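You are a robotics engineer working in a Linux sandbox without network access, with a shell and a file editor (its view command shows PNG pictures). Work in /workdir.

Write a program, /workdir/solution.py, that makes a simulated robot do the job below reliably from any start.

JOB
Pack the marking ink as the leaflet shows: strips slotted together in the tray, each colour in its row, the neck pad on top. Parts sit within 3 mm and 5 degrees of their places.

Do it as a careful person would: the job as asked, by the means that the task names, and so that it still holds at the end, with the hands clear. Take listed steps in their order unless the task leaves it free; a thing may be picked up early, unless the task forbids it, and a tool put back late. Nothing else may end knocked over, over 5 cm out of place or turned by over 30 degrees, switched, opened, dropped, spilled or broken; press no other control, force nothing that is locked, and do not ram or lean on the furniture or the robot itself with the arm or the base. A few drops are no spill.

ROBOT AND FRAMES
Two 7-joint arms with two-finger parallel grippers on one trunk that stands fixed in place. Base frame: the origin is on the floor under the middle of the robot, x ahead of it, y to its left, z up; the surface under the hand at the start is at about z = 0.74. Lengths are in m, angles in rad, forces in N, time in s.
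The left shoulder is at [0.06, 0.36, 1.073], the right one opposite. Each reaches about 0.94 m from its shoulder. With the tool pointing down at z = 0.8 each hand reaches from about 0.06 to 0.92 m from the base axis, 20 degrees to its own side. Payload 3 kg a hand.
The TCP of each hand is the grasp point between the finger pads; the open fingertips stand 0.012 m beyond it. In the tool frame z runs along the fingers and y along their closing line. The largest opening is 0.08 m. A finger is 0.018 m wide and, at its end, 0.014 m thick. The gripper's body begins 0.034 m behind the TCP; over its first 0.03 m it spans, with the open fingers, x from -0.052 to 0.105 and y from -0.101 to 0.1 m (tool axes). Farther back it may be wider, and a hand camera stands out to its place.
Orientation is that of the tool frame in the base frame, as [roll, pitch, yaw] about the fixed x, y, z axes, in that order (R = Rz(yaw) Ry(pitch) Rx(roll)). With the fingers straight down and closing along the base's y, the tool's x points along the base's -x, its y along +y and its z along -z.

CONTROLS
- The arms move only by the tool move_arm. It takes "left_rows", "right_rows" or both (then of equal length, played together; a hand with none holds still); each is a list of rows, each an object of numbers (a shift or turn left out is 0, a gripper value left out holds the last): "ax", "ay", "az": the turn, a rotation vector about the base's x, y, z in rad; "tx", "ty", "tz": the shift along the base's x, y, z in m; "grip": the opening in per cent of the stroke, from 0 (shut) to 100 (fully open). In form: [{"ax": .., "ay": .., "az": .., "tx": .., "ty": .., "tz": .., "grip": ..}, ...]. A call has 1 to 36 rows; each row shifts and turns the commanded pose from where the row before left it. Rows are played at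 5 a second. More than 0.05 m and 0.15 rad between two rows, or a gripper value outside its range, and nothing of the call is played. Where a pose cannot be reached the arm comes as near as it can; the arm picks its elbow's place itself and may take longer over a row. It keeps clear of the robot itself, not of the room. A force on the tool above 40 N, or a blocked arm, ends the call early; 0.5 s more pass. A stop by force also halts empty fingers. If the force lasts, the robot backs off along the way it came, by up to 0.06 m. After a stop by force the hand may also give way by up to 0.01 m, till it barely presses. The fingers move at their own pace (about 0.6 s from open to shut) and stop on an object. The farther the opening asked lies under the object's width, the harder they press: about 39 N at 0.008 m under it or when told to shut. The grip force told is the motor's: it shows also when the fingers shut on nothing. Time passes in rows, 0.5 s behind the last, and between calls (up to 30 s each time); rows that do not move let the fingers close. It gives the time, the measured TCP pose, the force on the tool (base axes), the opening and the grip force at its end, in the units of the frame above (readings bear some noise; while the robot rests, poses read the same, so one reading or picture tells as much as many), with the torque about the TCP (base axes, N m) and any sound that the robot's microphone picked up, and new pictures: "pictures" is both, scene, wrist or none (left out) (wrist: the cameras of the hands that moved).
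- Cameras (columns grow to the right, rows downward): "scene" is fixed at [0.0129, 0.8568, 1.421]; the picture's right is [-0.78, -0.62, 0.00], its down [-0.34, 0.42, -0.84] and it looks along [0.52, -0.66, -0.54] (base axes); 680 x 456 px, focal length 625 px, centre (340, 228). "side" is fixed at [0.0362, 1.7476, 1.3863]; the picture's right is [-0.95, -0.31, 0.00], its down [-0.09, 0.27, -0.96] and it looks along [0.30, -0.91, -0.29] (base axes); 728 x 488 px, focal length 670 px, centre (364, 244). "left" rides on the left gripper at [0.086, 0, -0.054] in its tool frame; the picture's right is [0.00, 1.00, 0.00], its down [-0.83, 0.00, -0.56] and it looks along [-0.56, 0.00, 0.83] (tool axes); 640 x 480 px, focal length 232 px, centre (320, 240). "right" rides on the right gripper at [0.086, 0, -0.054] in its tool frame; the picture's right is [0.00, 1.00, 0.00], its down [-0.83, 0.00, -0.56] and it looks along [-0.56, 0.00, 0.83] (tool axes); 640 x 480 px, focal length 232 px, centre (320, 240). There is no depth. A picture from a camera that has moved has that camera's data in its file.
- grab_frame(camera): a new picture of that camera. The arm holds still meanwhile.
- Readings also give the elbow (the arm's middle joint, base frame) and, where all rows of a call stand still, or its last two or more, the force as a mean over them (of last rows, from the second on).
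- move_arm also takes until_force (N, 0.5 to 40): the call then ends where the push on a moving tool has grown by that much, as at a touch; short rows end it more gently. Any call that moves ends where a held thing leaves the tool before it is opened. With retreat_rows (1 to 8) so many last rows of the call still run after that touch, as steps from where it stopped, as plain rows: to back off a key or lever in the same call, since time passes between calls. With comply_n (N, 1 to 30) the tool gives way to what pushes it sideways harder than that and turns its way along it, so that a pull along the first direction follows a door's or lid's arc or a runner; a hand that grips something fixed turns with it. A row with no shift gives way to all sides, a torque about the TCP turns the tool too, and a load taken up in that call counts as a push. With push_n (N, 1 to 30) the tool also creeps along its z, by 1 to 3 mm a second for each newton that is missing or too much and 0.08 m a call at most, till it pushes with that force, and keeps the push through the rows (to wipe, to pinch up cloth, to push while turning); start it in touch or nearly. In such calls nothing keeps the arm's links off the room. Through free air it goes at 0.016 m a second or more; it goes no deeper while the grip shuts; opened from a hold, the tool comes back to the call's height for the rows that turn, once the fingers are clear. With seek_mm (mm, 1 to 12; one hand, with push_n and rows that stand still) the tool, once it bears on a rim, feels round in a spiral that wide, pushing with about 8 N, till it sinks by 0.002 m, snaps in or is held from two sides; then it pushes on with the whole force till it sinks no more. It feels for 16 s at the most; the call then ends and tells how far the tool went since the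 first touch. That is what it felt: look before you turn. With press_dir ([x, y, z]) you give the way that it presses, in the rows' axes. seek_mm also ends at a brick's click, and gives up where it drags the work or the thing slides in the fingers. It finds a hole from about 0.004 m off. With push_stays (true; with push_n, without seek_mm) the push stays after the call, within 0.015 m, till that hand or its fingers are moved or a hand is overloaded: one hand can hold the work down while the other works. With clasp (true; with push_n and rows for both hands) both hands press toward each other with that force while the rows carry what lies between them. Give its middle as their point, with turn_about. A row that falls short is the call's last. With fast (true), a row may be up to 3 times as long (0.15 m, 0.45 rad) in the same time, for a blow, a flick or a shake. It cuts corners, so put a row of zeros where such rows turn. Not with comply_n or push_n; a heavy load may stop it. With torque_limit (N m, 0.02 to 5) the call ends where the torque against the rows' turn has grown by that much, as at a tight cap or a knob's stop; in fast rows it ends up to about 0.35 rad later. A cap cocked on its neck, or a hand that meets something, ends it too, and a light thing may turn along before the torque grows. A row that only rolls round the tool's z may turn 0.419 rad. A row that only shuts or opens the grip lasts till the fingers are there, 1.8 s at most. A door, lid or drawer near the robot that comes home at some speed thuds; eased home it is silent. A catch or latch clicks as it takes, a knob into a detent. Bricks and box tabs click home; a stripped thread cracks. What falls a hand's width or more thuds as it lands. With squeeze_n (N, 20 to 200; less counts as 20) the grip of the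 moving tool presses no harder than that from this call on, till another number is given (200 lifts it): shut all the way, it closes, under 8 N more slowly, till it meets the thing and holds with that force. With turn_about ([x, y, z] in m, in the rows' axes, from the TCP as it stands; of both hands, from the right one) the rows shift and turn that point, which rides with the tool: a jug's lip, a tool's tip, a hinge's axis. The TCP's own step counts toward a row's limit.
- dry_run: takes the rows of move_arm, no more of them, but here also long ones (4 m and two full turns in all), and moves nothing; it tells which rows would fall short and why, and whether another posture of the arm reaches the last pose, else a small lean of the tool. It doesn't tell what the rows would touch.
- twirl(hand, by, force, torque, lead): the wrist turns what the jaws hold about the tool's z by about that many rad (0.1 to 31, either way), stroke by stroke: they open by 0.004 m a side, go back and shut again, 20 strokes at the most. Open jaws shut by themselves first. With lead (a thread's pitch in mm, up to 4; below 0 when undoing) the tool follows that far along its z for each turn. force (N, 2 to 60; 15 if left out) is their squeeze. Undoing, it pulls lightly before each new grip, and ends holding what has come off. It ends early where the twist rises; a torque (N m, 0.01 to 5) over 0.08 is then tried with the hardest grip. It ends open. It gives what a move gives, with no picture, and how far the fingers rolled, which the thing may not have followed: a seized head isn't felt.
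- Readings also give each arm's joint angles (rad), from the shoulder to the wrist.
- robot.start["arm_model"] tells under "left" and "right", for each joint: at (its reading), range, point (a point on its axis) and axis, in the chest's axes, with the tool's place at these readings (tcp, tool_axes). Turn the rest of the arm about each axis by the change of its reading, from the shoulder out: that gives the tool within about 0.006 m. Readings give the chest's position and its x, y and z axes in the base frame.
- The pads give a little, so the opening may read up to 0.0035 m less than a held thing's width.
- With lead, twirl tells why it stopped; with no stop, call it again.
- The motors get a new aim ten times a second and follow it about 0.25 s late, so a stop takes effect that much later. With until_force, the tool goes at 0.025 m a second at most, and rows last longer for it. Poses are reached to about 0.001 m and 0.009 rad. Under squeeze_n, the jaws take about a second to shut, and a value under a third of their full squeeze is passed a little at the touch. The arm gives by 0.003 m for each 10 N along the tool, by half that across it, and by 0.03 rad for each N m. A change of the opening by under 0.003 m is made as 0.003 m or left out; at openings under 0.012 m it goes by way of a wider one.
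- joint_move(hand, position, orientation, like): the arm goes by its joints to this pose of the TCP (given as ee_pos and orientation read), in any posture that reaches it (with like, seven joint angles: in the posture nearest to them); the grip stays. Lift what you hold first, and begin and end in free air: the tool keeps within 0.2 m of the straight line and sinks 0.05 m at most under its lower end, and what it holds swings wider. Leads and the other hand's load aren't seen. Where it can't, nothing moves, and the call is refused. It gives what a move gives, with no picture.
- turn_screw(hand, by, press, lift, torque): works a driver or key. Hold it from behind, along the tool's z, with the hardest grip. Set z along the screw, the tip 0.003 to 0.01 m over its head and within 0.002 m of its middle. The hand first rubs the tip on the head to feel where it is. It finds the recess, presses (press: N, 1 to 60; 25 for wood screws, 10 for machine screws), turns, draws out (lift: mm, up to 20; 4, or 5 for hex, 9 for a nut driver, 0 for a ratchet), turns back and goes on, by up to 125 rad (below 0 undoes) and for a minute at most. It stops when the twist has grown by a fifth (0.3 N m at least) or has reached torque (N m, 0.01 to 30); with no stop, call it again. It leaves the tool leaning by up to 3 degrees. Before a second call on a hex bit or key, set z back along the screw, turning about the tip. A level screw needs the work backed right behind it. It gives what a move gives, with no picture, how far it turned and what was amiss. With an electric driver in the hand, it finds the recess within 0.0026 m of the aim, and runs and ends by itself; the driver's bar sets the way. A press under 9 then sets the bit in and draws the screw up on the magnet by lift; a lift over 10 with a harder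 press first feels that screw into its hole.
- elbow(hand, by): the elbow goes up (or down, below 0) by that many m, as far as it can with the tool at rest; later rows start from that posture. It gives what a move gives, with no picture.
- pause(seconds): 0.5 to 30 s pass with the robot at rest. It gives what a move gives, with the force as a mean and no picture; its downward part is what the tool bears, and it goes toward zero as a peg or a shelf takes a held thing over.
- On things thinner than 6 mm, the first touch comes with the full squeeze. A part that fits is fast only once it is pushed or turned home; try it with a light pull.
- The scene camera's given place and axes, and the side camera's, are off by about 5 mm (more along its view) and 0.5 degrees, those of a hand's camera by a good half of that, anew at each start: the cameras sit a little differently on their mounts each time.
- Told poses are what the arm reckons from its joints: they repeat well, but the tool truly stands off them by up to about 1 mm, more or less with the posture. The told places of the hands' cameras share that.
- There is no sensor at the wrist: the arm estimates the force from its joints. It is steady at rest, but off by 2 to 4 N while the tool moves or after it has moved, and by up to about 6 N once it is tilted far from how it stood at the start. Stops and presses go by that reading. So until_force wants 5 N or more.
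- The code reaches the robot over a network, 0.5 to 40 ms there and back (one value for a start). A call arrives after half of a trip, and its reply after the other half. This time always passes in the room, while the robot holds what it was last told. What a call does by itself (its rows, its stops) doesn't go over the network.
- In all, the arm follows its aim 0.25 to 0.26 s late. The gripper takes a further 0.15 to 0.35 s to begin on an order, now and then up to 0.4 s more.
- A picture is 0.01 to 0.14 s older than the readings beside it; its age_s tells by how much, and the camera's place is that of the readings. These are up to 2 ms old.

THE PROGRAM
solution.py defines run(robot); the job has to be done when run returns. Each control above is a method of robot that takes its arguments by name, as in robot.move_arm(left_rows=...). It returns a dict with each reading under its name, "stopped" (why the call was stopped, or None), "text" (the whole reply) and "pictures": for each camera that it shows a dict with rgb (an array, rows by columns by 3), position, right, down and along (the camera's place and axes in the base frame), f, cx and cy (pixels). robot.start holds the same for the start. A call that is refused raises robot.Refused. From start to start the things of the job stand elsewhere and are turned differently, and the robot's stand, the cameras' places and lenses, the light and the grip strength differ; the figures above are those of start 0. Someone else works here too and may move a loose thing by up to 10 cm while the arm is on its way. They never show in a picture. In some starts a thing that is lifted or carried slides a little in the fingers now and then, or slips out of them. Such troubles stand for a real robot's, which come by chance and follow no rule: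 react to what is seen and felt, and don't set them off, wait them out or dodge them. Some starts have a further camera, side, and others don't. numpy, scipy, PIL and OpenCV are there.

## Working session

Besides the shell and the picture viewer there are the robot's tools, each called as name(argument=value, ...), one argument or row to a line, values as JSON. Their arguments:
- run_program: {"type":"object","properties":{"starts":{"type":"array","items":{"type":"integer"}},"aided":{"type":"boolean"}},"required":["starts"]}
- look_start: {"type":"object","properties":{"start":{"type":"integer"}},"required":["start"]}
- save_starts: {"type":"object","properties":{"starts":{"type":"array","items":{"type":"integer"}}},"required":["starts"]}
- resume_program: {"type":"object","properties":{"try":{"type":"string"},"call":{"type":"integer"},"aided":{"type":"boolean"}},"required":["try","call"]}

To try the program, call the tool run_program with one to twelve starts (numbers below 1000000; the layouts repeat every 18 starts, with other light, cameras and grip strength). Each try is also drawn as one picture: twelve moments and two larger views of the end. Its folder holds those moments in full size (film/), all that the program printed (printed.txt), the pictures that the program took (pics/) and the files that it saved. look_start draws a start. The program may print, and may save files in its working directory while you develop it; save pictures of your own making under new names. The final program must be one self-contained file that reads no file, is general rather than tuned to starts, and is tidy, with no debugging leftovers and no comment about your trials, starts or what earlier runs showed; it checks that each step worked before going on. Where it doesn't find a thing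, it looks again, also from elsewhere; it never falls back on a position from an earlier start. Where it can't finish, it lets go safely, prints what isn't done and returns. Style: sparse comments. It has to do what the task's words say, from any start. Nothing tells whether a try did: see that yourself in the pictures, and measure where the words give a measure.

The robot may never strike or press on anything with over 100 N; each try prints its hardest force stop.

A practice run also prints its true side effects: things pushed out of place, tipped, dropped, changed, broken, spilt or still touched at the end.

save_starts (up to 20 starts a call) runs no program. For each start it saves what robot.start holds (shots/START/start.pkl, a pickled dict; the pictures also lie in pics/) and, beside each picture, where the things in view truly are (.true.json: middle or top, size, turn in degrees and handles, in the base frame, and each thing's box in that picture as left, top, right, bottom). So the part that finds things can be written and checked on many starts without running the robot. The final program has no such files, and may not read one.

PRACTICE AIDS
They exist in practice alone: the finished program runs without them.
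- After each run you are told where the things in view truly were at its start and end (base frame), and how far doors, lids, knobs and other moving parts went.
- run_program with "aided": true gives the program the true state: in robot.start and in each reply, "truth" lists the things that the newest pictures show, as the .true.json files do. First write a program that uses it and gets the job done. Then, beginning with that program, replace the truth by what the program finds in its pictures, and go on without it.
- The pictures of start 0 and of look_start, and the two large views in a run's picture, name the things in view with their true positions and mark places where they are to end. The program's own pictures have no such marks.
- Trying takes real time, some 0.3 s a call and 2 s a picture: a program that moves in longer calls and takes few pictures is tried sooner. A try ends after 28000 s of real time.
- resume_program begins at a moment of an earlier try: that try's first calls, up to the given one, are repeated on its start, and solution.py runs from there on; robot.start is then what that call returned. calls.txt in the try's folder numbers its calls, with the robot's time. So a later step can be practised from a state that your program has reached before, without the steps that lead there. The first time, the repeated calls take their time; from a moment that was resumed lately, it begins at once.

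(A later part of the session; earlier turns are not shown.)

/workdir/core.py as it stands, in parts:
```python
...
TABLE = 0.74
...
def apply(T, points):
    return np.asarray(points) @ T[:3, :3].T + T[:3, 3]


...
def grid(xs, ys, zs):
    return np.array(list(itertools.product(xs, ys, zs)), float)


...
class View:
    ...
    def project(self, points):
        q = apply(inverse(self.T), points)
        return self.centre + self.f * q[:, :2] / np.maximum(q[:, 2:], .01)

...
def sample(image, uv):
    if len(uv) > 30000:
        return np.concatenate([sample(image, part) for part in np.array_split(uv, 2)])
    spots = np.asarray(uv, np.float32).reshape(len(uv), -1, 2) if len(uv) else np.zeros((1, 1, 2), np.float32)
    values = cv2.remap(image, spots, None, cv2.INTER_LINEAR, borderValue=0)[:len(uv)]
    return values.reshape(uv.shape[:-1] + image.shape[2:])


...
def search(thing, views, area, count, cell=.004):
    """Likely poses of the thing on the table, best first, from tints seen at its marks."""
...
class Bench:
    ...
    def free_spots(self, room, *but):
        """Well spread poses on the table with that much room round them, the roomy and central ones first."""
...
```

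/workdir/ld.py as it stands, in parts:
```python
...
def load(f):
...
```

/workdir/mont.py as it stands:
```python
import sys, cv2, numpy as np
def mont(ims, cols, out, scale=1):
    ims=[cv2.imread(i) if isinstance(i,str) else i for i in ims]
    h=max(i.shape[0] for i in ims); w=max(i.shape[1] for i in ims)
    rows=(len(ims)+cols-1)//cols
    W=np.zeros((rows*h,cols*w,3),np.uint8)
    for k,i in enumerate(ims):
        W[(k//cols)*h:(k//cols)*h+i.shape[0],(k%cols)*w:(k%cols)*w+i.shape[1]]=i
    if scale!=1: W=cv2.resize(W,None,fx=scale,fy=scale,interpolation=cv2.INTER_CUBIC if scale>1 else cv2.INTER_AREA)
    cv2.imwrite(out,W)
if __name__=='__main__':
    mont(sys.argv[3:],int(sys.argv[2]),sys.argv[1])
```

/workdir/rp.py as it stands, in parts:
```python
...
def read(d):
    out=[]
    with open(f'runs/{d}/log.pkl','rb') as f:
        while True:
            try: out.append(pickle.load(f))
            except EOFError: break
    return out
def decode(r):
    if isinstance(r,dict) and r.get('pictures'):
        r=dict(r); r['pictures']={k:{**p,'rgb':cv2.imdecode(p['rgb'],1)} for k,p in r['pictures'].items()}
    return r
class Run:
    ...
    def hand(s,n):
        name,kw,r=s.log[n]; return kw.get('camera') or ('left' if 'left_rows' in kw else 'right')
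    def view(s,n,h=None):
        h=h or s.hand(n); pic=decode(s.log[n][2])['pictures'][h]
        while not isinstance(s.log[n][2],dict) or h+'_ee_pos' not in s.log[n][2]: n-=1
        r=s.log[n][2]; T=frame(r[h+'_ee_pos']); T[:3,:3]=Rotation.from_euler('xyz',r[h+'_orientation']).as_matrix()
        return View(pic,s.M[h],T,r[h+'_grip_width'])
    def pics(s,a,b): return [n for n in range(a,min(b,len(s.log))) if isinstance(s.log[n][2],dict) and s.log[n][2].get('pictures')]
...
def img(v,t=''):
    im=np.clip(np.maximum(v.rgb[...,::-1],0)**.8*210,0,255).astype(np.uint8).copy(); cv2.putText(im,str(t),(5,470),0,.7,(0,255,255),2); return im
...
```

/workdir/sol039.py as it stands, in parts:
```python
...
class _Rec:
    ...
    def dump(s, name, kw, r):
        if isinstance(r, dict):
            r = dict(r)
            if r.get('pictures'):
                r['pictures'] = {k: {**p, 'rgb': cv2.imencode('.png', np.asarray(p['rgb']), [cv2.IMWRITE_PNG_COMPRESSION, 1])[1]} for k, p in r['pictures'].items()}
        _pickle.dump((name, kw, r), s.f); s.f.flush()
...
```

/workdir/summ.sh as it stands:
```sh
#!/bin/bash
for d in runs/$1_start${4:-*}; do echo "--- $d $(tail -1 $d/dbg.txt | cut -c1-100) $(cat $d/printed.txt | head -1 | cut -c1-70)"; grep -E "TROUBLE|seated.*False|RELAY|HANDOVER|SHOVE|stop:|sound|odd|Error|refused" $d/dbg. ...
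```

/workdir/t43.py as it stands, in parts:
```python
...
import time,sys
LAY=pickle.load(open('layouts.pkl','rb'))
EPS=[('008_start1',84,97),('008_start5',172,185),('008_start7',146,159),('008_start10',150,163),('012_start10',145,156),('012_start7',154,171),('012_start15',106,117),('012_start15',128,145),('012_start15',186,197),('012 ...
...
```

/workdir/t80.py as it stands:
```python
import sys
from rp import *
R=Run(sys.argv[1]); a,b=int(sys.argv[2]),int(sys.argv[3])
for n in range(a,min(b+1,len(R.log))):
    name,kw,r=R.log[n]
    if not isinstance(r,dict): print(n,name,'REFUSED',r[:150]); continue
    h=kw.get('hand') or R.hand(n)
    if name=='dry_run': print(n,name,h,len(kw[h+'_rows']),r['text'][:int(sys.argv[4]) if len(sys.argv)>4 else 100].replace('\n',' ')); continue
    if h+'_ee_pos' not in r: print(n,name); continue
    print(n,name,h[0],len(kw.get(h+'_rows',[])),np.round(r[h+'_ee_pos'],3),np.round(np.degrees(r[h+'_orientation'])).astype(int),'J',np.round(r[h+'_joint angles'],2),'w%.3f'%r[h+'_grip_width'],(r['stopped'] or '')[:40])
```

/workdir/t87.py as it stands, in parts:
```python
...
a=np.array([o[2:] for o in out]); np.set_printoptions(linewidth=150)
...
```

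run_program(
  starts=[261,262,265,266,267,268],
  aided=true,
)

```text
start 261: the program ran to its end; ended at 952 s after 318 calls; force stops 1, the hardest at 40 N; side effects: none; picture: runs/039_start261/film.png
truly, at the start (base frame, m): bottle tray middle [0.541, 0.07, 0.775], turned -9.0 degrees; long strip middle [0.528, 0.344, 0.785], turned -67.0 degrees; long strip middle [0.565, 0.359, 0.785], turned -67.0 degrees; short strip middle [0.418, 0.297, 0.785], turned -67.0 degrees; short strip middle [0.455, 0.313, 0.785], turned -67.0 degrees; short strip middle [0.491, 0.328, 0.785], turned -67.0 degrees; black marking ink bottle middle [0.48, -0.226, 0.788], turned -102.0 degrees; black marking ink bottle middle [0.588, -0.361, 0.788], turned 133.0 degrees; black marking ink bottle middle [0.564, -0.103, 0.788], turned 105.0 degrees; blue marking ink bottle middle [0.685, -0.26, 0.788], turned -171.0 degrees; blue marking ink bottle middle [0.263, -0.085, 0.788], turned 174.0 degrees; blue marking ink bottle middle [0.298, -0.22, 0.788], turned -37.0 degrees; red marking ink bottle middle [0.397, -0.245, 0.788], turned -108.0 degrees; red marking ink bottle middle [0.665, -0.123, 0.788], turned 106.0 degrees; red marking ink bottle middle [0.487, -0.377, 0.788], turned -146.0 degrees; green marking ink bottle middle [0.426, -0.135, 0.788], turned 167.0 degrees
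truly, at the end (base frame, m): bottle tray middle [0.541, 0.07, 0.775], turned -8.0 degrees; long strip middle [0.51, 0.187, 0.741], turned -3.0 degrees; long strip middle [0.565, 0.359, 0.785], turned -67.0 degrees; short strip middle [0.418, 0.297, 0.785], turned -67.0 degrees; short strip middle [0.455, 0.313, 0.785], turned -67.0 degrees; short strip middle [0.491, 0.328, 0.785], turned -67.0 degrees; black marking ink bottle middle [0.48, -0.226, 0.788], turned -102.0 degrees; black marking ink bottle middle [0.588, -0.361, 0.788], turned 133.0 degrees; black marking ink bottle middle [0.564, -0.103, 0.788], turned 105.0 degrees; blue marking ink bottle middle [0.685, -0.26, 0.788], turned -171.0 degrees; blue marking ink bottle middle [0.263, -0.085, 0.788], turned 174.0 degrees; blue marking ink bottle middle [0.298, -0.22, 0.788], turned -37.0 degrees; red marking ink bottle middle [0.397, -0.245, 0.788], turned -108.0 degrees; red marking ink bottle middle [0.665, -0.123, 0.788], turned 106.0 degrees; red marking ink bottle middle [0.487, -0.377, 0.788], turned -146.0 degrees; green marking ink bottle middle [0.426, -0.135, 0.788], turned 167.0 degrees
Stopped, since not all parts can be found. Not packed: 2 x long strip, 3 x short strip, 3 x black bottle, 3 x blue bottle, 3 x red bottle, 3 x green bottle, 1 x neck pad

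start 262: the program ran to its end; ended at 2312 s after 1196 calls; force stops 1, the hardest at 40 N; side effects: none; picture: runs/039_start262/film.png
truly, at the start (base frame, m): bottle tray middle [0.78, 0.053, 0.775], turned 118.0 degrees; long strip middle [0.713, 0.327, 0.785], turned -116.0 degrees; long strip middle [0.749, 0.31, 0.785], turned -116.0 degrees; short strip middle [0.605, 0.379, 0.785], turned -116.0 degrees; short strip middle [0.641, 0.362, 0.785], turned -116.0 degrees; short strip middle [0.677, 0.344, 0.785], turned -116.0 degrees; black marking ink bottle middle [0.873, -0.283, 0.788], turned 135.0 degrees; black marking ink bottle middle [0.823, -0.414, 0.788], turned -171.0 degrees; black marking ink bottle middle [0.756, -0.144, 0.788], turned -7.0 degrees; blue marking ink bottle middle [0.803, -0.341, 0.788], turned -81.0 degrees; blue marking ink bottle middle [0.52, -0.194, 0.788], turned 118.0 degrees; blue marking ink bottle middle [0.504, -0.286, 0.788], turned 87.0 degrees; red marking ink bottle middle [0.689, -0.415, 0.788], turned -11.0 degrees; red marking ink bottle middle [0.485, -0.054, 0.788], turned 134.0 degrees; red marking ink bottle middle [0.739, -0.248, 0.788], turned 148.0 degrees; green marking ink bottle middle [0.845, -0.12, 0.788], turned 151.0 degrees
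truly, at the end (base frame, m): bottle tray middle [0.782, 0.05, 0.775], turned 117.0 degrees; long strip middle [0.803, 0.061, 0.777], turned 117.0 degrees; long strip middle [0.762, 0.039, 0.777], turned 118.0 degrees; short strip middle [0.804, 0.008, 0.777], turned -152.0 degrees; short strip middle [0.782, 0.05, 0.777], turned -152.0 degrees; short strip middle [0.761, 0.091, 0.777], turned 28.0 degrees; black marking ink bottle middle [0.873, -0.283, 0.788], turned 135.0 degrees; black marking ink bottle middle [0.823, -0.414, 0.788], turned -171.0 degrees; black marking ink bottle middle [0.756, -0.144, 0.788], turned -7.0 degrees; blue marking ink bottle middle [0.803, -0.341, 0.788], turned -81.0 degrees; blue marking ink bottle middle [0.52, -0.194, 0.788], turned 118.0 degrees; blue marking ink bottle middle [0.504, -0.286, 0.788], turned 87.0 degrees; red marking ink bottle middle [0.689, -0.415, 0.788], turned -11.0 degrees; red marking ink bottle middle [0.485, -0.054, 0.788], turned 134.0 degrees; red marking ink bottle middle [0.739, -0.248, 0.788], turned 148.0 degrees; green marking ink bottle middle [0.845, -0.12, 0.788], turned 151.0 degrees

start 265: the program ran to its end; ended at 785 s after 391 calls; force stops 0; side effects: none; picture: runs/039_start265/film.png
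truly, at the start (base frame, m): bottle tray middle [0.673, 0.014, 0.775], turned -96.0 degrees; long strip middle [0.706, 0.28, 0.785], turned -83.0 degrees; long strip middle [0.746, 0.285, 0.785], turned -83.0 degrees; short strip middle [0.587, 0.266, 0.785], turned -83.0 degrees; short strip middle [0.627, 0.271, 0.785], turned -83.0 degrees; short strip middle [0.666, 0.276, 0.785], turned -83.0 degrees; black marking ink bottle middle [0.637, -0.251, 0.788], turned -164.0 degrees; black marking ink bottle middle [0.808, -0.309, 0.788], turned -82.0 degrees; black marking ink bottle middle [0.54, -0.32, 0.788], turned -140.0 degrees; blue marking ink bottle middle [0.703, -0.336, 0.788], turned 57.0 degrees; blue marking ink bottle middle [0.544, -0.432, 0.788], turned 100.0 degrees; blue marking ink bottle middle [0.374, -0.335, 0.788], turned 121.0 degrees; red marking ink bottle middle [0.468, -0.319, 0.788], turned 15.0 degrees; red marking ink bottle middle [0.803, -0.048, 0.788], turned -41.0 degrees; red marking ink bottle middle [0.517, -0.158, 0.788], turned 23.0 degrees; green marking ink bottle middle [0.433, -0.221, 0.788], turned -43.0 degrees
truly, at the end (base frame, m): bottle tray middle [0.674, 0.011, 0.775], turned -96.0 degrees; long strip middle [0.651, 0.014, 0.777], turned -96.0 degrees; long strip middle [0.698, 0.009, 0.777], turned -96.0 degrees; short strip middle [0.679, 0.058, 0.777], turned -5.0 degrees; short strip middle [0.674, 0.012, 0.777], turned -5.0 degrees; short strip middle [0.67, -0.035, 0.777], turned -6.0 degrees; black marking ink bottle middle [0.637, -0.251, 0.788], turned -164.0 degrees; black marking ink bottle middle [0.808, -0.309, 0.788], turned -82.0 degrees; black marking ink bottle middle [0.54, -0.32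, 0.788], turned -140.0 degrees; blue marking ink bottle middle [0.703, -0.336, 0.788], turned 57.0 degrees; blue marking ink bottle middle [0.544, -0.432, 0.788], turned 100.0 degrees; blue marking ink bottle middle [0.374, -0.335, 0.788], turned 121.0 degrees; red marking ink bottle middle [0.468, -0.319, 0.788], turned 15.0 degrees; red marking ink bottle middle [0.803, -0.048, 0.788], turned -41.0 degrees; red marking ink bottle middle [0.442, 0.124, 0.788], turned 52.0 degrees; green marking ink bottle middle [0.433, -0.221, 0.788], turned -43.0 degrees

start 266: the program ran to its end; ended at 804 s after 399 calls; force stops 2, the hardest at 40 N; side effects: none; picture: runs/039_start266/film.png
truly, at the start (base frame, m): bottle tray middle [0.647, 0.095, 0.775], turned 83.0 degrees; long strip middle [0.663, 0.366, 0.785], turned -87.0 degrees; long strip middle [0.703, 0.369, 0.785], turned -87.0 degrees; short strip middle [0.543, 0.359, 0.785], turned -87.0 degrees; short strip middle [0.583, 0.362, 0.785], turned -87.0 degrees; short strip middle [0.623, 0.364, 0.785], turned -87.0 degrees; black marking ink bottle middle [0.555, -0.176, 0.788], turned -156.0 degrees; black marking ink bottle middle [0.45, -0.229, 0.788], turned -115.0 degrees; black marking ink bottle middle [0.778, -0.259, 0.788], turned 143.0 degrees; blue marking ink bottle middle [0.643, -0.171, 0.788], turned 143.0 degrees; blue marking ink bottle middle [0.349, -0.174, 0.788], turned 137.0 degrees; blue marking ink bottle middle [0.459, -0.148, 0.788], turned -112.0 degrees; red marking ink bottle middle [0.688, -0.259, 0.788], turned 69.0 degrees; red marking ink bottle middle [0.793, -0.064, 0.788], turned 26.0 degrees; red marking ink bottle middle [0.519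, -0.313, 0.788], turned 58.0 degrees; green marking ink bottle middle [0.633, -0.05, 0.788], turned -169.0 degrees
truly, at the end (base frame, m): bottle tray middle [0.648, 0.093, 0.775], turned 83.0 degrees; long strip middle [0.625, 0.097, 0.777], turned -97.0 degrees; long strip middle [0.672, 0.091, 0.777], turned -97.0 degrees; short strip middle [0.642, 0.047, 0.777], turned -7.0 degrees; short strip middle [0.654, 0.14, 0.777], turned -7.0 degrees; short strip middle [0.648, 0.094, 0.777], turned -7.0 degrees; black marking ink bottle middle [0.555, -0.176, 0.788], turned -156.0 degrees; black marking ink bottle middle [0.45, -0.229, 0.788], turned -115.0 degrees; black marking ink bottle middle [0.778, -0.259, 0.788], turned 143.0 degrees; blue marking ink bottle middle [0.643, -0.171, 0.788], turned 143.0 degrees; blue marking ink bottle middle [0.349, -0.174, 0.788], turned 137.0 degrees; blue marking ink bottle middle [0.459, -0.148, 0.788], turned -112.0 degrees; red marking ink bottle middle [0.688, -0.259, 0.788], turned 69.0 degrees; red marking ink bottle middle [0.793, -0.064, 0.788], turned 26.0 degrees; red marking ink bottle middle [0.519, -0.313, 0.788], turned 58.0 degrees; green marking ink bottle middle [0.633, -0.05, 0.788], turned -169.0 degrees

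start 267: the program ran to its end; ended at 153 s after 88 calls; force stops 0; side effects: none; picture: runs/039_start267/film.png
truly, at the start (base frame, m): bottle tray middle [0.677, 0.136, 0.775], turned -178.0 degrees; long strip middle [0.656, 0.351, 0.785], turned -90.0 degrees; long strip middle [0.696, 0.351, 0.785], turned -90.0 degrees; short strip middle [0.536, 0.352, 0.785], turned -90.0 degrees; short strip middle [0.576, 0.351, 0.785], turned -90.0 degrees; short strip middle [0.616, 0.351, 0.785], turned -90.0 degrees; black marking ink bottle middle [0.824, -0.131, 0.788], turned 9.0 degrees; black marking ink bottle middle [0.66, -0.163, 0.788], turned -24.0 degrees; black marking ink bottle middle [0.719, -0.235, 0.788], turned -169.0 degrees; blue marking ink bottle middle [0.636, -0.071, 0.788], turned 86.0 degrees; blue marking ink bottle middle [0.821, -0.207, 0.788], turned -5.0 degrees; blue marking ink bottle middle [0.597, -0.382, 0.788], turned -20.0 degrees; red marking ink bottle middle [0.685, -0.36, 0.788], turned -62.0 degrees; red marking ink bottle middle [0.622, 0.0, 0.788], turned -103.0 degrees; red marking ink bottle middle [0.531, -0.247, 0.788], turned -144.0 degrees; green marking ink bottle middle [0.446, -0.107, 0.788], turned -14.0 degrees
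truly, at the end (base frame, m): bottle tray middle [0.679, 0.135, 0.775], turned -178.0 degrees; long strip middle [0.678, 0.158, 0.777], turned 2.0 degrees; long strip middle [0.68, 0.111, 0.777], turned 2.0 degrees; short strip middle [0.633, 0.133, 0.777], turned -88.0 degrees; short strip middle [0.679, 0.135, 0.777], turned -88.0 degrees; short strip middle [0.726, 0.136, 0.777], turned -88.0 degrees; black marking ink bottle middle [0.824, -0.131, 0.788], turned 9.0 degrees; black marking ink bottle middle [0.66, -0.163, 0.788], turned -24.0 degrees; black marking ink bottle middle [0.719, -0.235, 0.788], turned -169.0 degrees; blue marking ink bottle middle [0.636, -0.071, 0.788], turned 86.0 degrees; blue marking ink bottle middle [0.821, -0.207, 0.788], turned -5.0 degrees; blue marking ink bottle middle [0.597, -0.382, 0.788], turned -20.0 degrees; red marking ink bottle middle [0.685, -0.36, 0.788], turned -62.0 degrees; red marking ink bottle middle [0.622, 0.0, 0.788], turned -103.0 degrees; red marking ink bottle middle [0.531, -0.247, 0.788], turned -144.0 degrees; green marking ink bottle middle [0.446, -0.107, 0.788], turned -14.0 degrees

start 268: the program ran to its end; ended at 348 s after 156 calls; force stops 0; side effects: none; picture: runs/039_start268/film.png
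truly, at the start (base frame, m): bottle tray middle [0.648, -0.021, 0.775], turned -91.0 degrees; long strip middle [0.711, 0.324, 0.785], turned -69.0 degrees; long strip middle [0.749, 0.338, 0.785], turned -69.0 degrees; short strip middle [0.6, 0.28, 0.785], turned -69.0 degrees; short strip middle [0.637, 0.295, 0.785], turned -69.0 degrees; short strip middle [0.674, 0.309, 0.785], turned -69.0 degrees; black marking ink bottle middle [0.873, -0.2, 0.788], turned 76.0 degrees; black marking ink bottle middle [0.554, -0.271, 0.788], turned 98.0 degrees; black marking ink bottle middle [0.756, -0.419, 0.788], turned 171.0 degrees; blue marking ink bottle middle [0.643, -0.345, 0.788], turned -60.0 degrees; blue marking ink bottle middle [0.568, -0.338, 0.788], turned 49.0 degrees; blue marking ink bottle middle [0.505, -0.177, 0.788], turned -135.0 degrees; red marking ink bottle middle [0.801, -0.215, 0.788], turned 172.0 degrees; red marking ink bottle middle [0.733, -0.225, 0.788], turned -145.0 degrees; red marking ink bottle middle [0.465, -0.379, 0.788], turned 38.0 degrees; green marking ink bottle middle [0.438, -0.313, 0.788], turned 89.0 degrees
truly, at the end (base frame, m): bottle tray middle [0.648, -0.021, 0.775], turned -91.0 degrees; long strip middle [0.625, -0.021, 0.777], turned -91.0 degrees; long strip middle [0.722, 0.224, 0.789], turned -81.0 degrees; short strip middle [0.6, 0.281, 0.785], turned -69.0 degrees; short strip middle [0.638, 0.295, 0.785], turned -69.0 degrees; short strip middle [0.674, 0.309, 0.785], turned -69.0 degrees; black marking ink bottle middle [0.873, -0.2, 0.788], turned 76.0 degrees; black marking ink bottle middle [0.554, -0.271, 0.788], turned 98.0 degrees; black marking ink bottle middle [0.756, -0.419, 0.788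], turned 171.0 degrees; blue marking ink bottle middle [0.643, -0.345, 0.788], turned -60.0 degrees; blue marking ink bottle middle [0.568, -0.338, 0.788], turned 49.0 degrees; blue marking ink bottle middle [0.505, -0.177, 0.788], turned -135.0 degrees; red marking ink bottle middle [0.801, -0.215, 0.788], turned 172.0 degrees; red marking ink bottle middle [0.733, -0.225, 0.788], turned -145.0 degrees; red marking ink bottle middle [0.465, -0.379, 0.788], turned 38.0 degrees; green marking ink bottle middle [0.438, -0.313, 0.788], turned 89.0 degrees
Stopped, since no hand can take the long strip. Not packed: 1 x long strip, 3 x short strip, 3 x black bottle, 3 x blue bottle, 3 x red bottle, 3 x green bottle, 1 x neck pad
```

```bash
cd /workdir && ./summ.sh 039 140 16 261; ./summ.sh 039 140 8 268;  ./summ.sh 039 130 20 266; ./summ.sh 039 100 60 262 | grep "!!\|stop\|FORCED" | cut -c1-90 | tr '\n' ';'
```

```text
--- runs/039_start261 END 318 952.2 Stopped, since not all parts can be found. Not packed: 2 x long strip,
FORCED DROP 34 long strip 6 11
62 115s [long  [0.51 0.187 0.741] -3.0 90] seen lon0.511,0.187!z0.742,t89,h-93
   stop: 72 153.2 stopped in row 20 right hand: the force on the tool passed its limit at 40 N the readings are fro
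!! 72 153.2 put stopped in row 20 right hand: the force on the tool passed its limit at 40 N the readings are from after the stop; the comma
100 197s [long  [0.51 0.187 0.741] -3.0 90] seen lon0.511,0.188!z0.742,t88,h-93
!! 102 211.6 hand_over the neck pad cant be passed to the other hand
160 300s [long  [0.51 0.187 0.741] -3.0 90] seen lon0.511,0.188!z0.742,t87,h-93
!! 162 318.8 hand_over the neck pad cant be passed to the other hand
168 331s lay_down RELAY laid down at [ 0.815 -0.16 ]
!! 249 646.0 survey not all parts can be found
!! 317 948.7 survey not all parts can be found
--- runs/039_start268 END 156 347.9 Stopped, since no hand can take the long strip. Not packed: 1 x long s
FORCED DROP 46 long strip 2 10
71 127s [long  [0.722 0.224 0.789] -81.0 45 short [0.674 0.309 0.785] -69.0 3] seen lon0.722,0.223!z0.790,t45,h-155
!! 71 127.3 make_room no hand can take the long strip
113 220s [long  [0.722 0.224 0.789] -81.0 45 short [0.674 0.309 0.785] -69.0 3] seen lon0.722,0.224!z0.790,t45,h-154
!! 113 220.3 make_room no hand can take the long strip
155 323s [long  [0.722 0.224 0.789] -81.0 45 short [0.674 0.309 0.785] -69.0 3] seen lon0.722,0.224!z0.790,t45,h-154
!! 155 322.8 make_room no hand can take the long strip
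--- runs/039_start266 END 399 804.1 
FORCED DROP 34 long strip 5 7
61 110s [long  [0.627 0.123 0.814] -98.0 27] seen lon0.627,0.124!z0.814,t26,h-97
FORCED DROP 92 short strip 7 14
122 222s [short [0.601 0.241 0.741] -9.0 90] seen sho0.601,0.241!z0.742,t89,h82
162 308s [short [0.601 0.241 0.741] -9.0 90] seen sho0.601,0.241!z0.742,t89,h82
202 392s [short [0.601 0.241 0.741] -9.0 90] seen sho0.601,0.241!z0.742,t89,h82
215 429s RELAY 0.6350,-0.4150,0.7400,0.0
215 429s make_room RELAY room for sho0.601,0.241!z0.742,t89,h82
221 442s wipe SHOVE way [-40.0 0.0 -0.0]
250 494s [short [0.566 0.241 0.741] -9.0 90] seen sho0.566,0.241!z0.742,t89,h81
250 494s drag SHOVE True 0.4 {}
250 494s make_room RELAY room for sho0.601,0.241!z0.742,t89,h82
255 514s wipe SHOVE way [-40.0 0.0 0.0]
284 563s [short [0.528 0.241 0.741] -9.0 90] seen sho0.528,0.241!z0.742,t89,h81
284 563s drag SHOVE True 0.4 {}
284 563s make_room RELAY room for sho0.566,0.241!z0.742,t89,h81
   stop: 288 583.2 stopped in row 2 left hand: the force on the tool passed its limit at 40 N the readings are from 
!! 288 583.2 feel stopped in row 2 left hand: the force on the tool passed its limit at 40 N the readings are from after the stop;
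319 640s [short [0.528 0.241 0.741] -9.0 90] seen sho0.528,0.241!z0.742,t90,h81
   stop: 323 658.9 stopped in row 2 left hand: the force on the tool passed its limit at 40 N the readings are from 
FORCED DROP 34 long strip 1 22;   stop: 108 245.3 stopped in row 28 left hand: the force on the tool passed its limit at ;!! 179 429.9 check_grasp the long strip sits askew in the fingers;!! 262 558.6 put the long strip does not go down to its place;!! 346 691.6 put the long strip does not go down to its place;!! 490 995.8 put the long strip does not go down to its place;!! 543 1080.4 put the long strip does not go down to its place;!! 593 1164.3 put the long strip is stuck above its place;FORCED DROP 636 short strip 3 10;!! 682 1370.5 step something is in the way at the short strip;!! 712 1430.5 step something is in the way at the short strip;!! 814 1656.7 step something is in the way at the short strip;!! 1011 2066.0 put the short strip does not go down to its place;
```

```bash
cd /workdir && python t80.py 039_start261 63 73 60 | cut -c1-150; grep -E "^(6[3-9]|7[0-2]) " runs/039_start261/dbg.txt | cut -c1-140;  python t80.py 039_start262 104 109 60 | cut -c1-150; python - <<'E'
from rp import *
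for d,n in (('039_start261',72),('039_start262',108),('039_start266',288)):
    R=Run(d); print([l[:260] for l in R.log[n][2]['text'].split('\n') if 'stopped' in l or ('force' in l and l.startswith(R.hand(n)) and 'contact' in l)], len(R.log[n][1][R.hand(n)+'_rows']))
E
python t80.py 039_start266 285 289 60 | cut -c1-150
```

```text
63 move_arm l 28 [0.328 0.499 1.12 ] [-180    0  180] J [-2.49  1.26  2.39  2.6  -0.72  1.67  0.28] w0.080 
64 joint_move l 0 [0.33 0.5  1.12] [ 180    0 -180] J [-0.5  -0.83  0.02  2.66  0.01  1.31 -0.49] w0.080 
65 dry_run right 28 every row is in reach
66 move_arm r 20 [0.322 0.197 0.878] [-180    0  172] J [-0.98 -0.97  1.94  1.89  1.04  1.09  0.66] w0.018 
67 move_arm r 4 [0.322 0.197 0.793] [-180    0  172] J [-1.06 -1.08  2.09  1.86  1.17  0.99  0.61] w0.018 
68 move_arm r 2 [0.321 0.198 0.764] [180   0 172] J [-1.09 -1.13  2.14  1.84  1.21  0.95  0.6 ] w0.018 
69 move_arm r 1 [0.321 0.198 0.764] [180   0 172] J [-1.09 -1.13  2.13  1.83  1.21  0.95  0.61] w0.003 
70 move_arm r 4 [0.322 0.198 0.88 ] [180   0 172] J [-0.97 -0.97  1.94  1.89  1.05  1.09  0.67] w0.003 
71 dry_run right 19 every row is in reach
72 move_arm r 20 [ 0.766 -0.354  0.878] [178   0 -91] J [-2.46 -0.99  2.21  1.46  0.83  1.16 -1.96] w0.002 stopped in row 20 (right hand): the forc
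73 dry_run right 15 every row is in reach
64 138s settle UNWOUND [-0.5 -0.8  0.   2.7  0.   1.3 -0.5]
65 138s choose == right neck pad grasp 0.00 lean -0.00/-0.00 roll 0.00 pick 0.539 put 0.581
66 143s refresh neck pad (0.3317,0.1007,0.7400,82.1) s0.89 c0.00 h524 d1.3
68 146s feel 0.0 F[0.6, 0.7, -0.1]
104 dry_run left 17 every row is in reach
105 move_arm l 5 [0.731 0.284 0.871] [-180    0  180] J [-0.19  0.65  0.35  1.7  -0.28  0.84  0.28] w0.000 
106 move_arm l 2 [0.732 0.283 0.84 ] [-180    0  180] J [-0.17  0.71  0.32  1.69 -0.3   0.79  0.29] w0.000 
107 move_arm l 2 [0.731 0.283 0.803] [-180    0  180] J [-0.17  0.78  0.32  1.68 -0.34  0.74  0.31] w0.000 
108 move_arm l 36 [0.59  0.141 0.752] [ 180    0 -180] J [ 0.08  0.67  0.28  2.07 -0.41  0.45  0.68] w0.002 stopped in row 28 (left hand): the force
109 move_arm l 4 [0.59  0.142 0.872] [ 180    0 -180] J [-0.    0.4   0.4   2.13 -0.26  0.65  0.57] w0.000 
['right_contact_force: [0.1, -0.2, -1.7]', 'stopped in row 20 (right hand): the force on the tool passed its limit at 40 N (the readings are from after the stop); the commanded pose is now the measured one'] 20
['left_contact_force: [1.9, -1.2, -0.4]', 'stopped in row 28 (left hand): the force on the tool passed its limit at 40 N (the readings are from after the stop); the commanded pose is now the measured one'] 36
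['left_contact_force: [1.5, -0.1, 0.2]', 'stopped in row 2 (left hand): the force on the tool passed its limit at 40 N (the readings are from after the stop); the commanded pose is now the measured one'] 2
285 dry_run left 15 every row is in reach
286 move_arm l 10 [0.5   0.245 0.874] [180   1 171] J [-1.4  -0.74  1.74  2.48  1.06  0.84 -0.62] w0.080 
287 move_arm l 4 [0.5   0.246 0.784] [180   1 171] J [-1.64 -0.83  2.06  2.42  1.3   0.73 -0.75] w0.080 
288 move_arm l 2 [0.499 0.246 0.753] [180   1 171] J [-1.7  -0.89  2.15  2.38  1.39  0.7  -0.8 ] w0.080 stopped in row 2 (left hand): the force 
289 move_arm l 2 [0.498 0.246 0.782] [180   1 171] J [-1.64 -0.83  2.07  2.42  1.31  0.72 -0.76] w0.080 
```

```bash
cd /workdir && python - <<'E'
from rp import *
import json,glob
R=Run('039_start261'); a=R.pics(72,80); print(a)
s=decode(R.log[0][2])['pictures']; print(s.keys())
sc=cv2.resize(np.ascontiguousarray(s['scene']['rgb'][...,::-1]),(640,480))
k=[n for n in R.pics(1,12) if R.hand(n)=='right'][:2]
mont([sc,img(R.view(72),72)]+[img(R.view(n),n) for n in k],2,'v/a.png')
E
```

```text
[72, 74, 76, 79]
dict_keys(['scene', 'right', 'left', 'side'])
```

View /workdir/v/a.png

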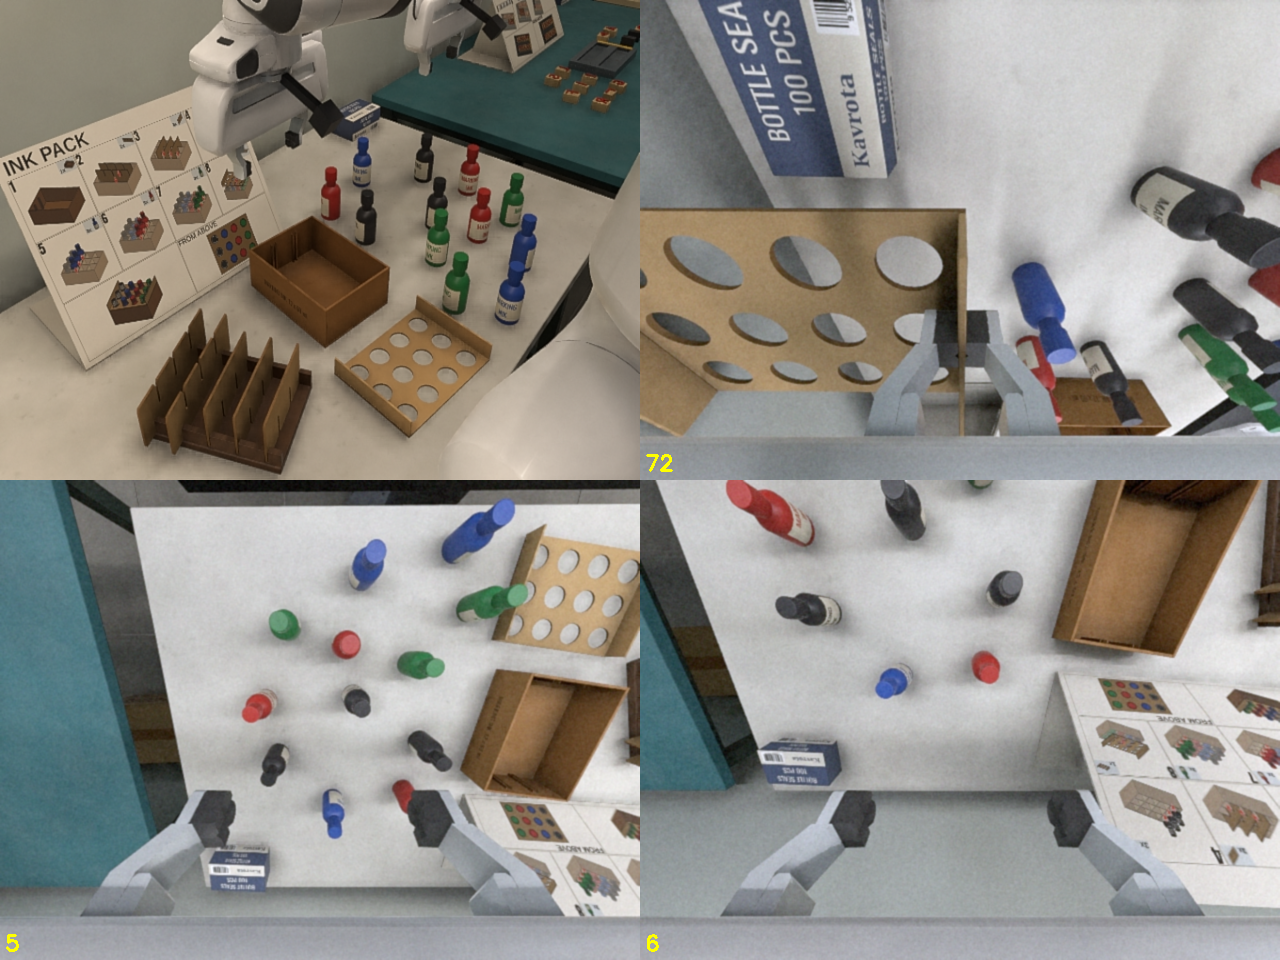

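```bash
cd /workdir && cat > t89.py <<'E'
from rp import *
import glob
LAY=pickle.load(open('layouts.pkl','rb')); ims=[]; keep={}
xs,ys=np.arange(1.2,.05,-.005),np.arange(.85,-.75,-.005); P=grid(xs,ys,[TABLE])
for d in sorted(glob.glob('runs/02[34]_*'),key=lambda d:int(d.split('start')[1])%18):
    k=int(d.split('start')[1])%18; R=Run(d[5:]); n0=int(re.search(r'^(\d+) \d+s read_leaflet',R.txt,re.M)[1])
    views=[R.view(n) for n in R.pics(1,n0+1)]; keep[k]=(d[5:],n0)
    C=[]
    for v in views:
        uv=v.project(P); seen=v.read('pale',P)[1]
        c=np.stack([sample(v.rgb[...,j],uv) for j in range(3)],1); c[~seen]=np.nan; C.append(c)
    C=np.nan_to_num(np.nanmedian(C,0)).reshape(len(xs),len(ys),3)
    im=np.clip(np.maximum(C[...,::-1],0)**.8*210,0,255).astype(np.uint8).copy(); B=LAY[k]
    px=lambda p:(int((.85-p[1])/.005),int((1.2-p[0])/.005))
    for a,b in B.worktop.convex_hull: cv2.line(im,px(B.worktop.points[a]),px(B.worktop.points[b]),(0,0,255))
    for T in B.free_spots(.13,B.pad)[:6]: cv2.circle(im,px(T[:2,3]),3,(255,0,255),-1)
    cv2.putText(im,str(k),(5,20),0,.7,(0,255,255),2); ims.append(im)
pickle.dump(keep,open('lay_runs.pkl','wb'))
while len(ims)%5: ims.append(ims[0]*0)
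cv2.imwrite('v/a.png',np.vstack([np.hstack(ims[i:i+5]) for i in range(0,len(ims),5)]))
E
python t89.py 2>&1 | grep -v Warn | tail -3
```

```text
  C=np.nan_to_num(np.nanmedian(C,0)).reshape(len(xs),len(ys),3)
```

View /workdir/v/a.png

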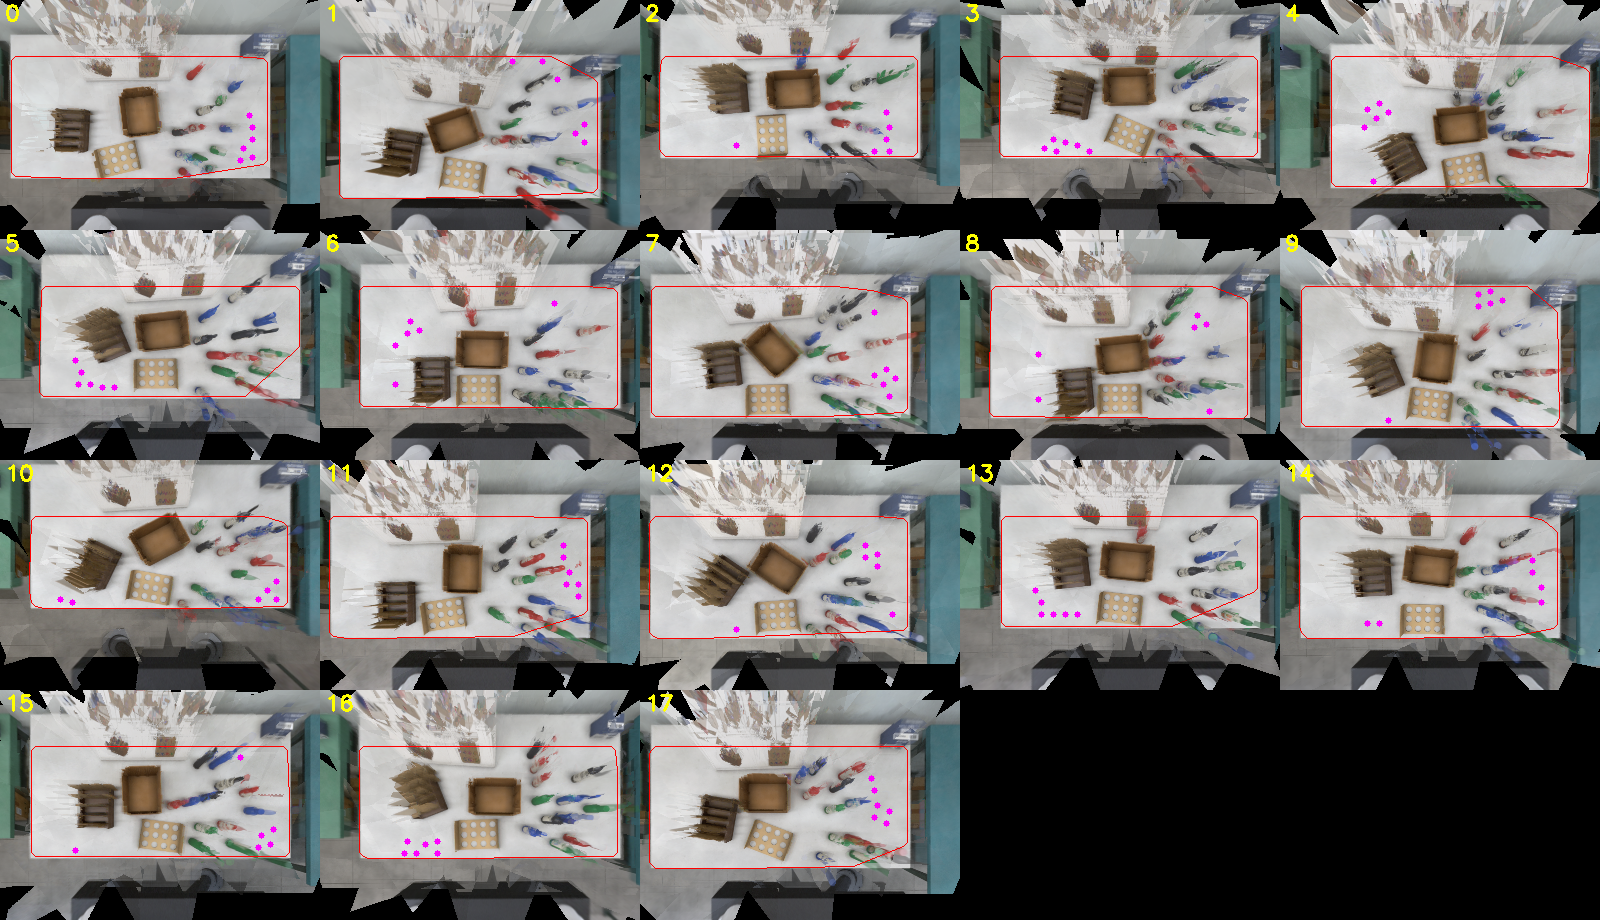

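```bash
cd /workdir && python - <<'E'
import pickle
from core import *
LAY=pickle.load(open('layouts.pkl','rb'))
for k in range(18):
    B=LAY[k]; near=B.worktop.min_bound[0]; L=apply(B.leaflet.T,B.leaflet.hull)
    print(k,'near %.2f leaflet top %.2f foot %.2f bottles %.2f  y %.2f %.2f'%(near,L[:,0].max()-near,B.leaflet.T[0,3]-near,max(b.T[0,3] for b in B.scattered)-near,B.worktop.min_bound[1],B.worktop.max_bound[1]),end=' | ' if k%2==0 else '\n')
E
grep -n "area" src/*.py | grep -v "^src/z\|f_job" | cut -c1-120
```

```text
0 near 0.31 leaflet top 0.64 foot 0.48 bottles 0.51  y -0.49 0.79 | 1 near 0.21 leaflet top 0.64 foot 0.45 bottles 0.55  y -0.54 0.75
2 near 0.42 leaflet top 0.64 foot 0.49 bottles 0.50  y -0.54 0.75 | 3 near 0.42 leaflet top 0.61 foot 0.44 bottles 0.41  y -0.64 0.65
4 near 0.27 leaflet top 0.65 foot 0.47 bottles 0.52  y -0.70 0.59 | 5 near 0.37 leaflet top 0.64 foot 0.48 bottles 0.48  y -0.65 0.65
6 near 0.31 leaflet top 0.64 foot 0.49 bottles 0.43  y -0.64 0.65 | 7 near 0.27 leaflet top 0.64 foot 0.48 bottles 0.54  y -0.49 0.79
8 near 0.26 leaflet top 0.61 foot 0.45 bottles 0.56  y -0.59 0.70 | 9 near 0.22 leaflet top 0.64 foot 0.46 bottles 0.47  y -0.55 0.74
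10 near 0.46 leaflet top 0.65 foot 0.49 bottles 0.41  y -0.59 0.70 | 11 near 0.31 leaflet top 0.63 foot 0.47 bottles 0.47  y -0.49 0.80
12 near 0.31 leaflet top 0.65 foot 0.49 bottles 0.50  y -0.49 0.80 | 13 near 0.37 leaflet top 0.64 foot 0.48 bottles 0.44  y -0.64 0.64
14 near 0.31 leaflet top 0.65 foot 0.49 bottles 0.48  y -0.54 0.75 | 15 near 0.37 leaflet top 0.63 foot 0.47 bottles 0.46  y -0.60 0.69
16 near 0.36 leaflet top 0.62 foot 0.45 bottles 0.52  y -0.64 0.65 | 17 near 0.31 leaflet top 0.65 foot 0.49 bottles 0.48  y -0.49 0.80
src/c_see.py:248:def search(thing, views, area, count, cell=.004):
src/c_see.py:251:    corner = np.array(area)[:, 0] - edge * cell
src/c_see.py:252:    shape = (np.diff(area)[:, 0] / cell).astype(int) + 1
src/e_job.py:10:        self.area = np.array([(.15, 1.1), (-.7, .8)])
src/e_job.py:49:        low, high = self.area.T
src/e_job.py:68:            matches += [fit(thing.at(T), views, T) for T in search(thing, views, self.area, 3)]
src/e_job.py:83:        """The part of the table that is within reach: the large pale areas at its height."""
src/e_job.py:93:        self.area = np.c_[self.worktop.min_bound, self.worktop.max_bound + (.08, 0)]
src/e_job.py:114:                    [b.T for b in former if b.tint == ink and not b.astray], search(model, views, self.
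src/e_job.py:129:        poses = poses + search(model, low, self.area, 2) + search(fallen[0], low, self.area, 4)
src/e_job.py:130:        poses += [T for each in fallen for T in search(each, high, self.area, 2)]
```

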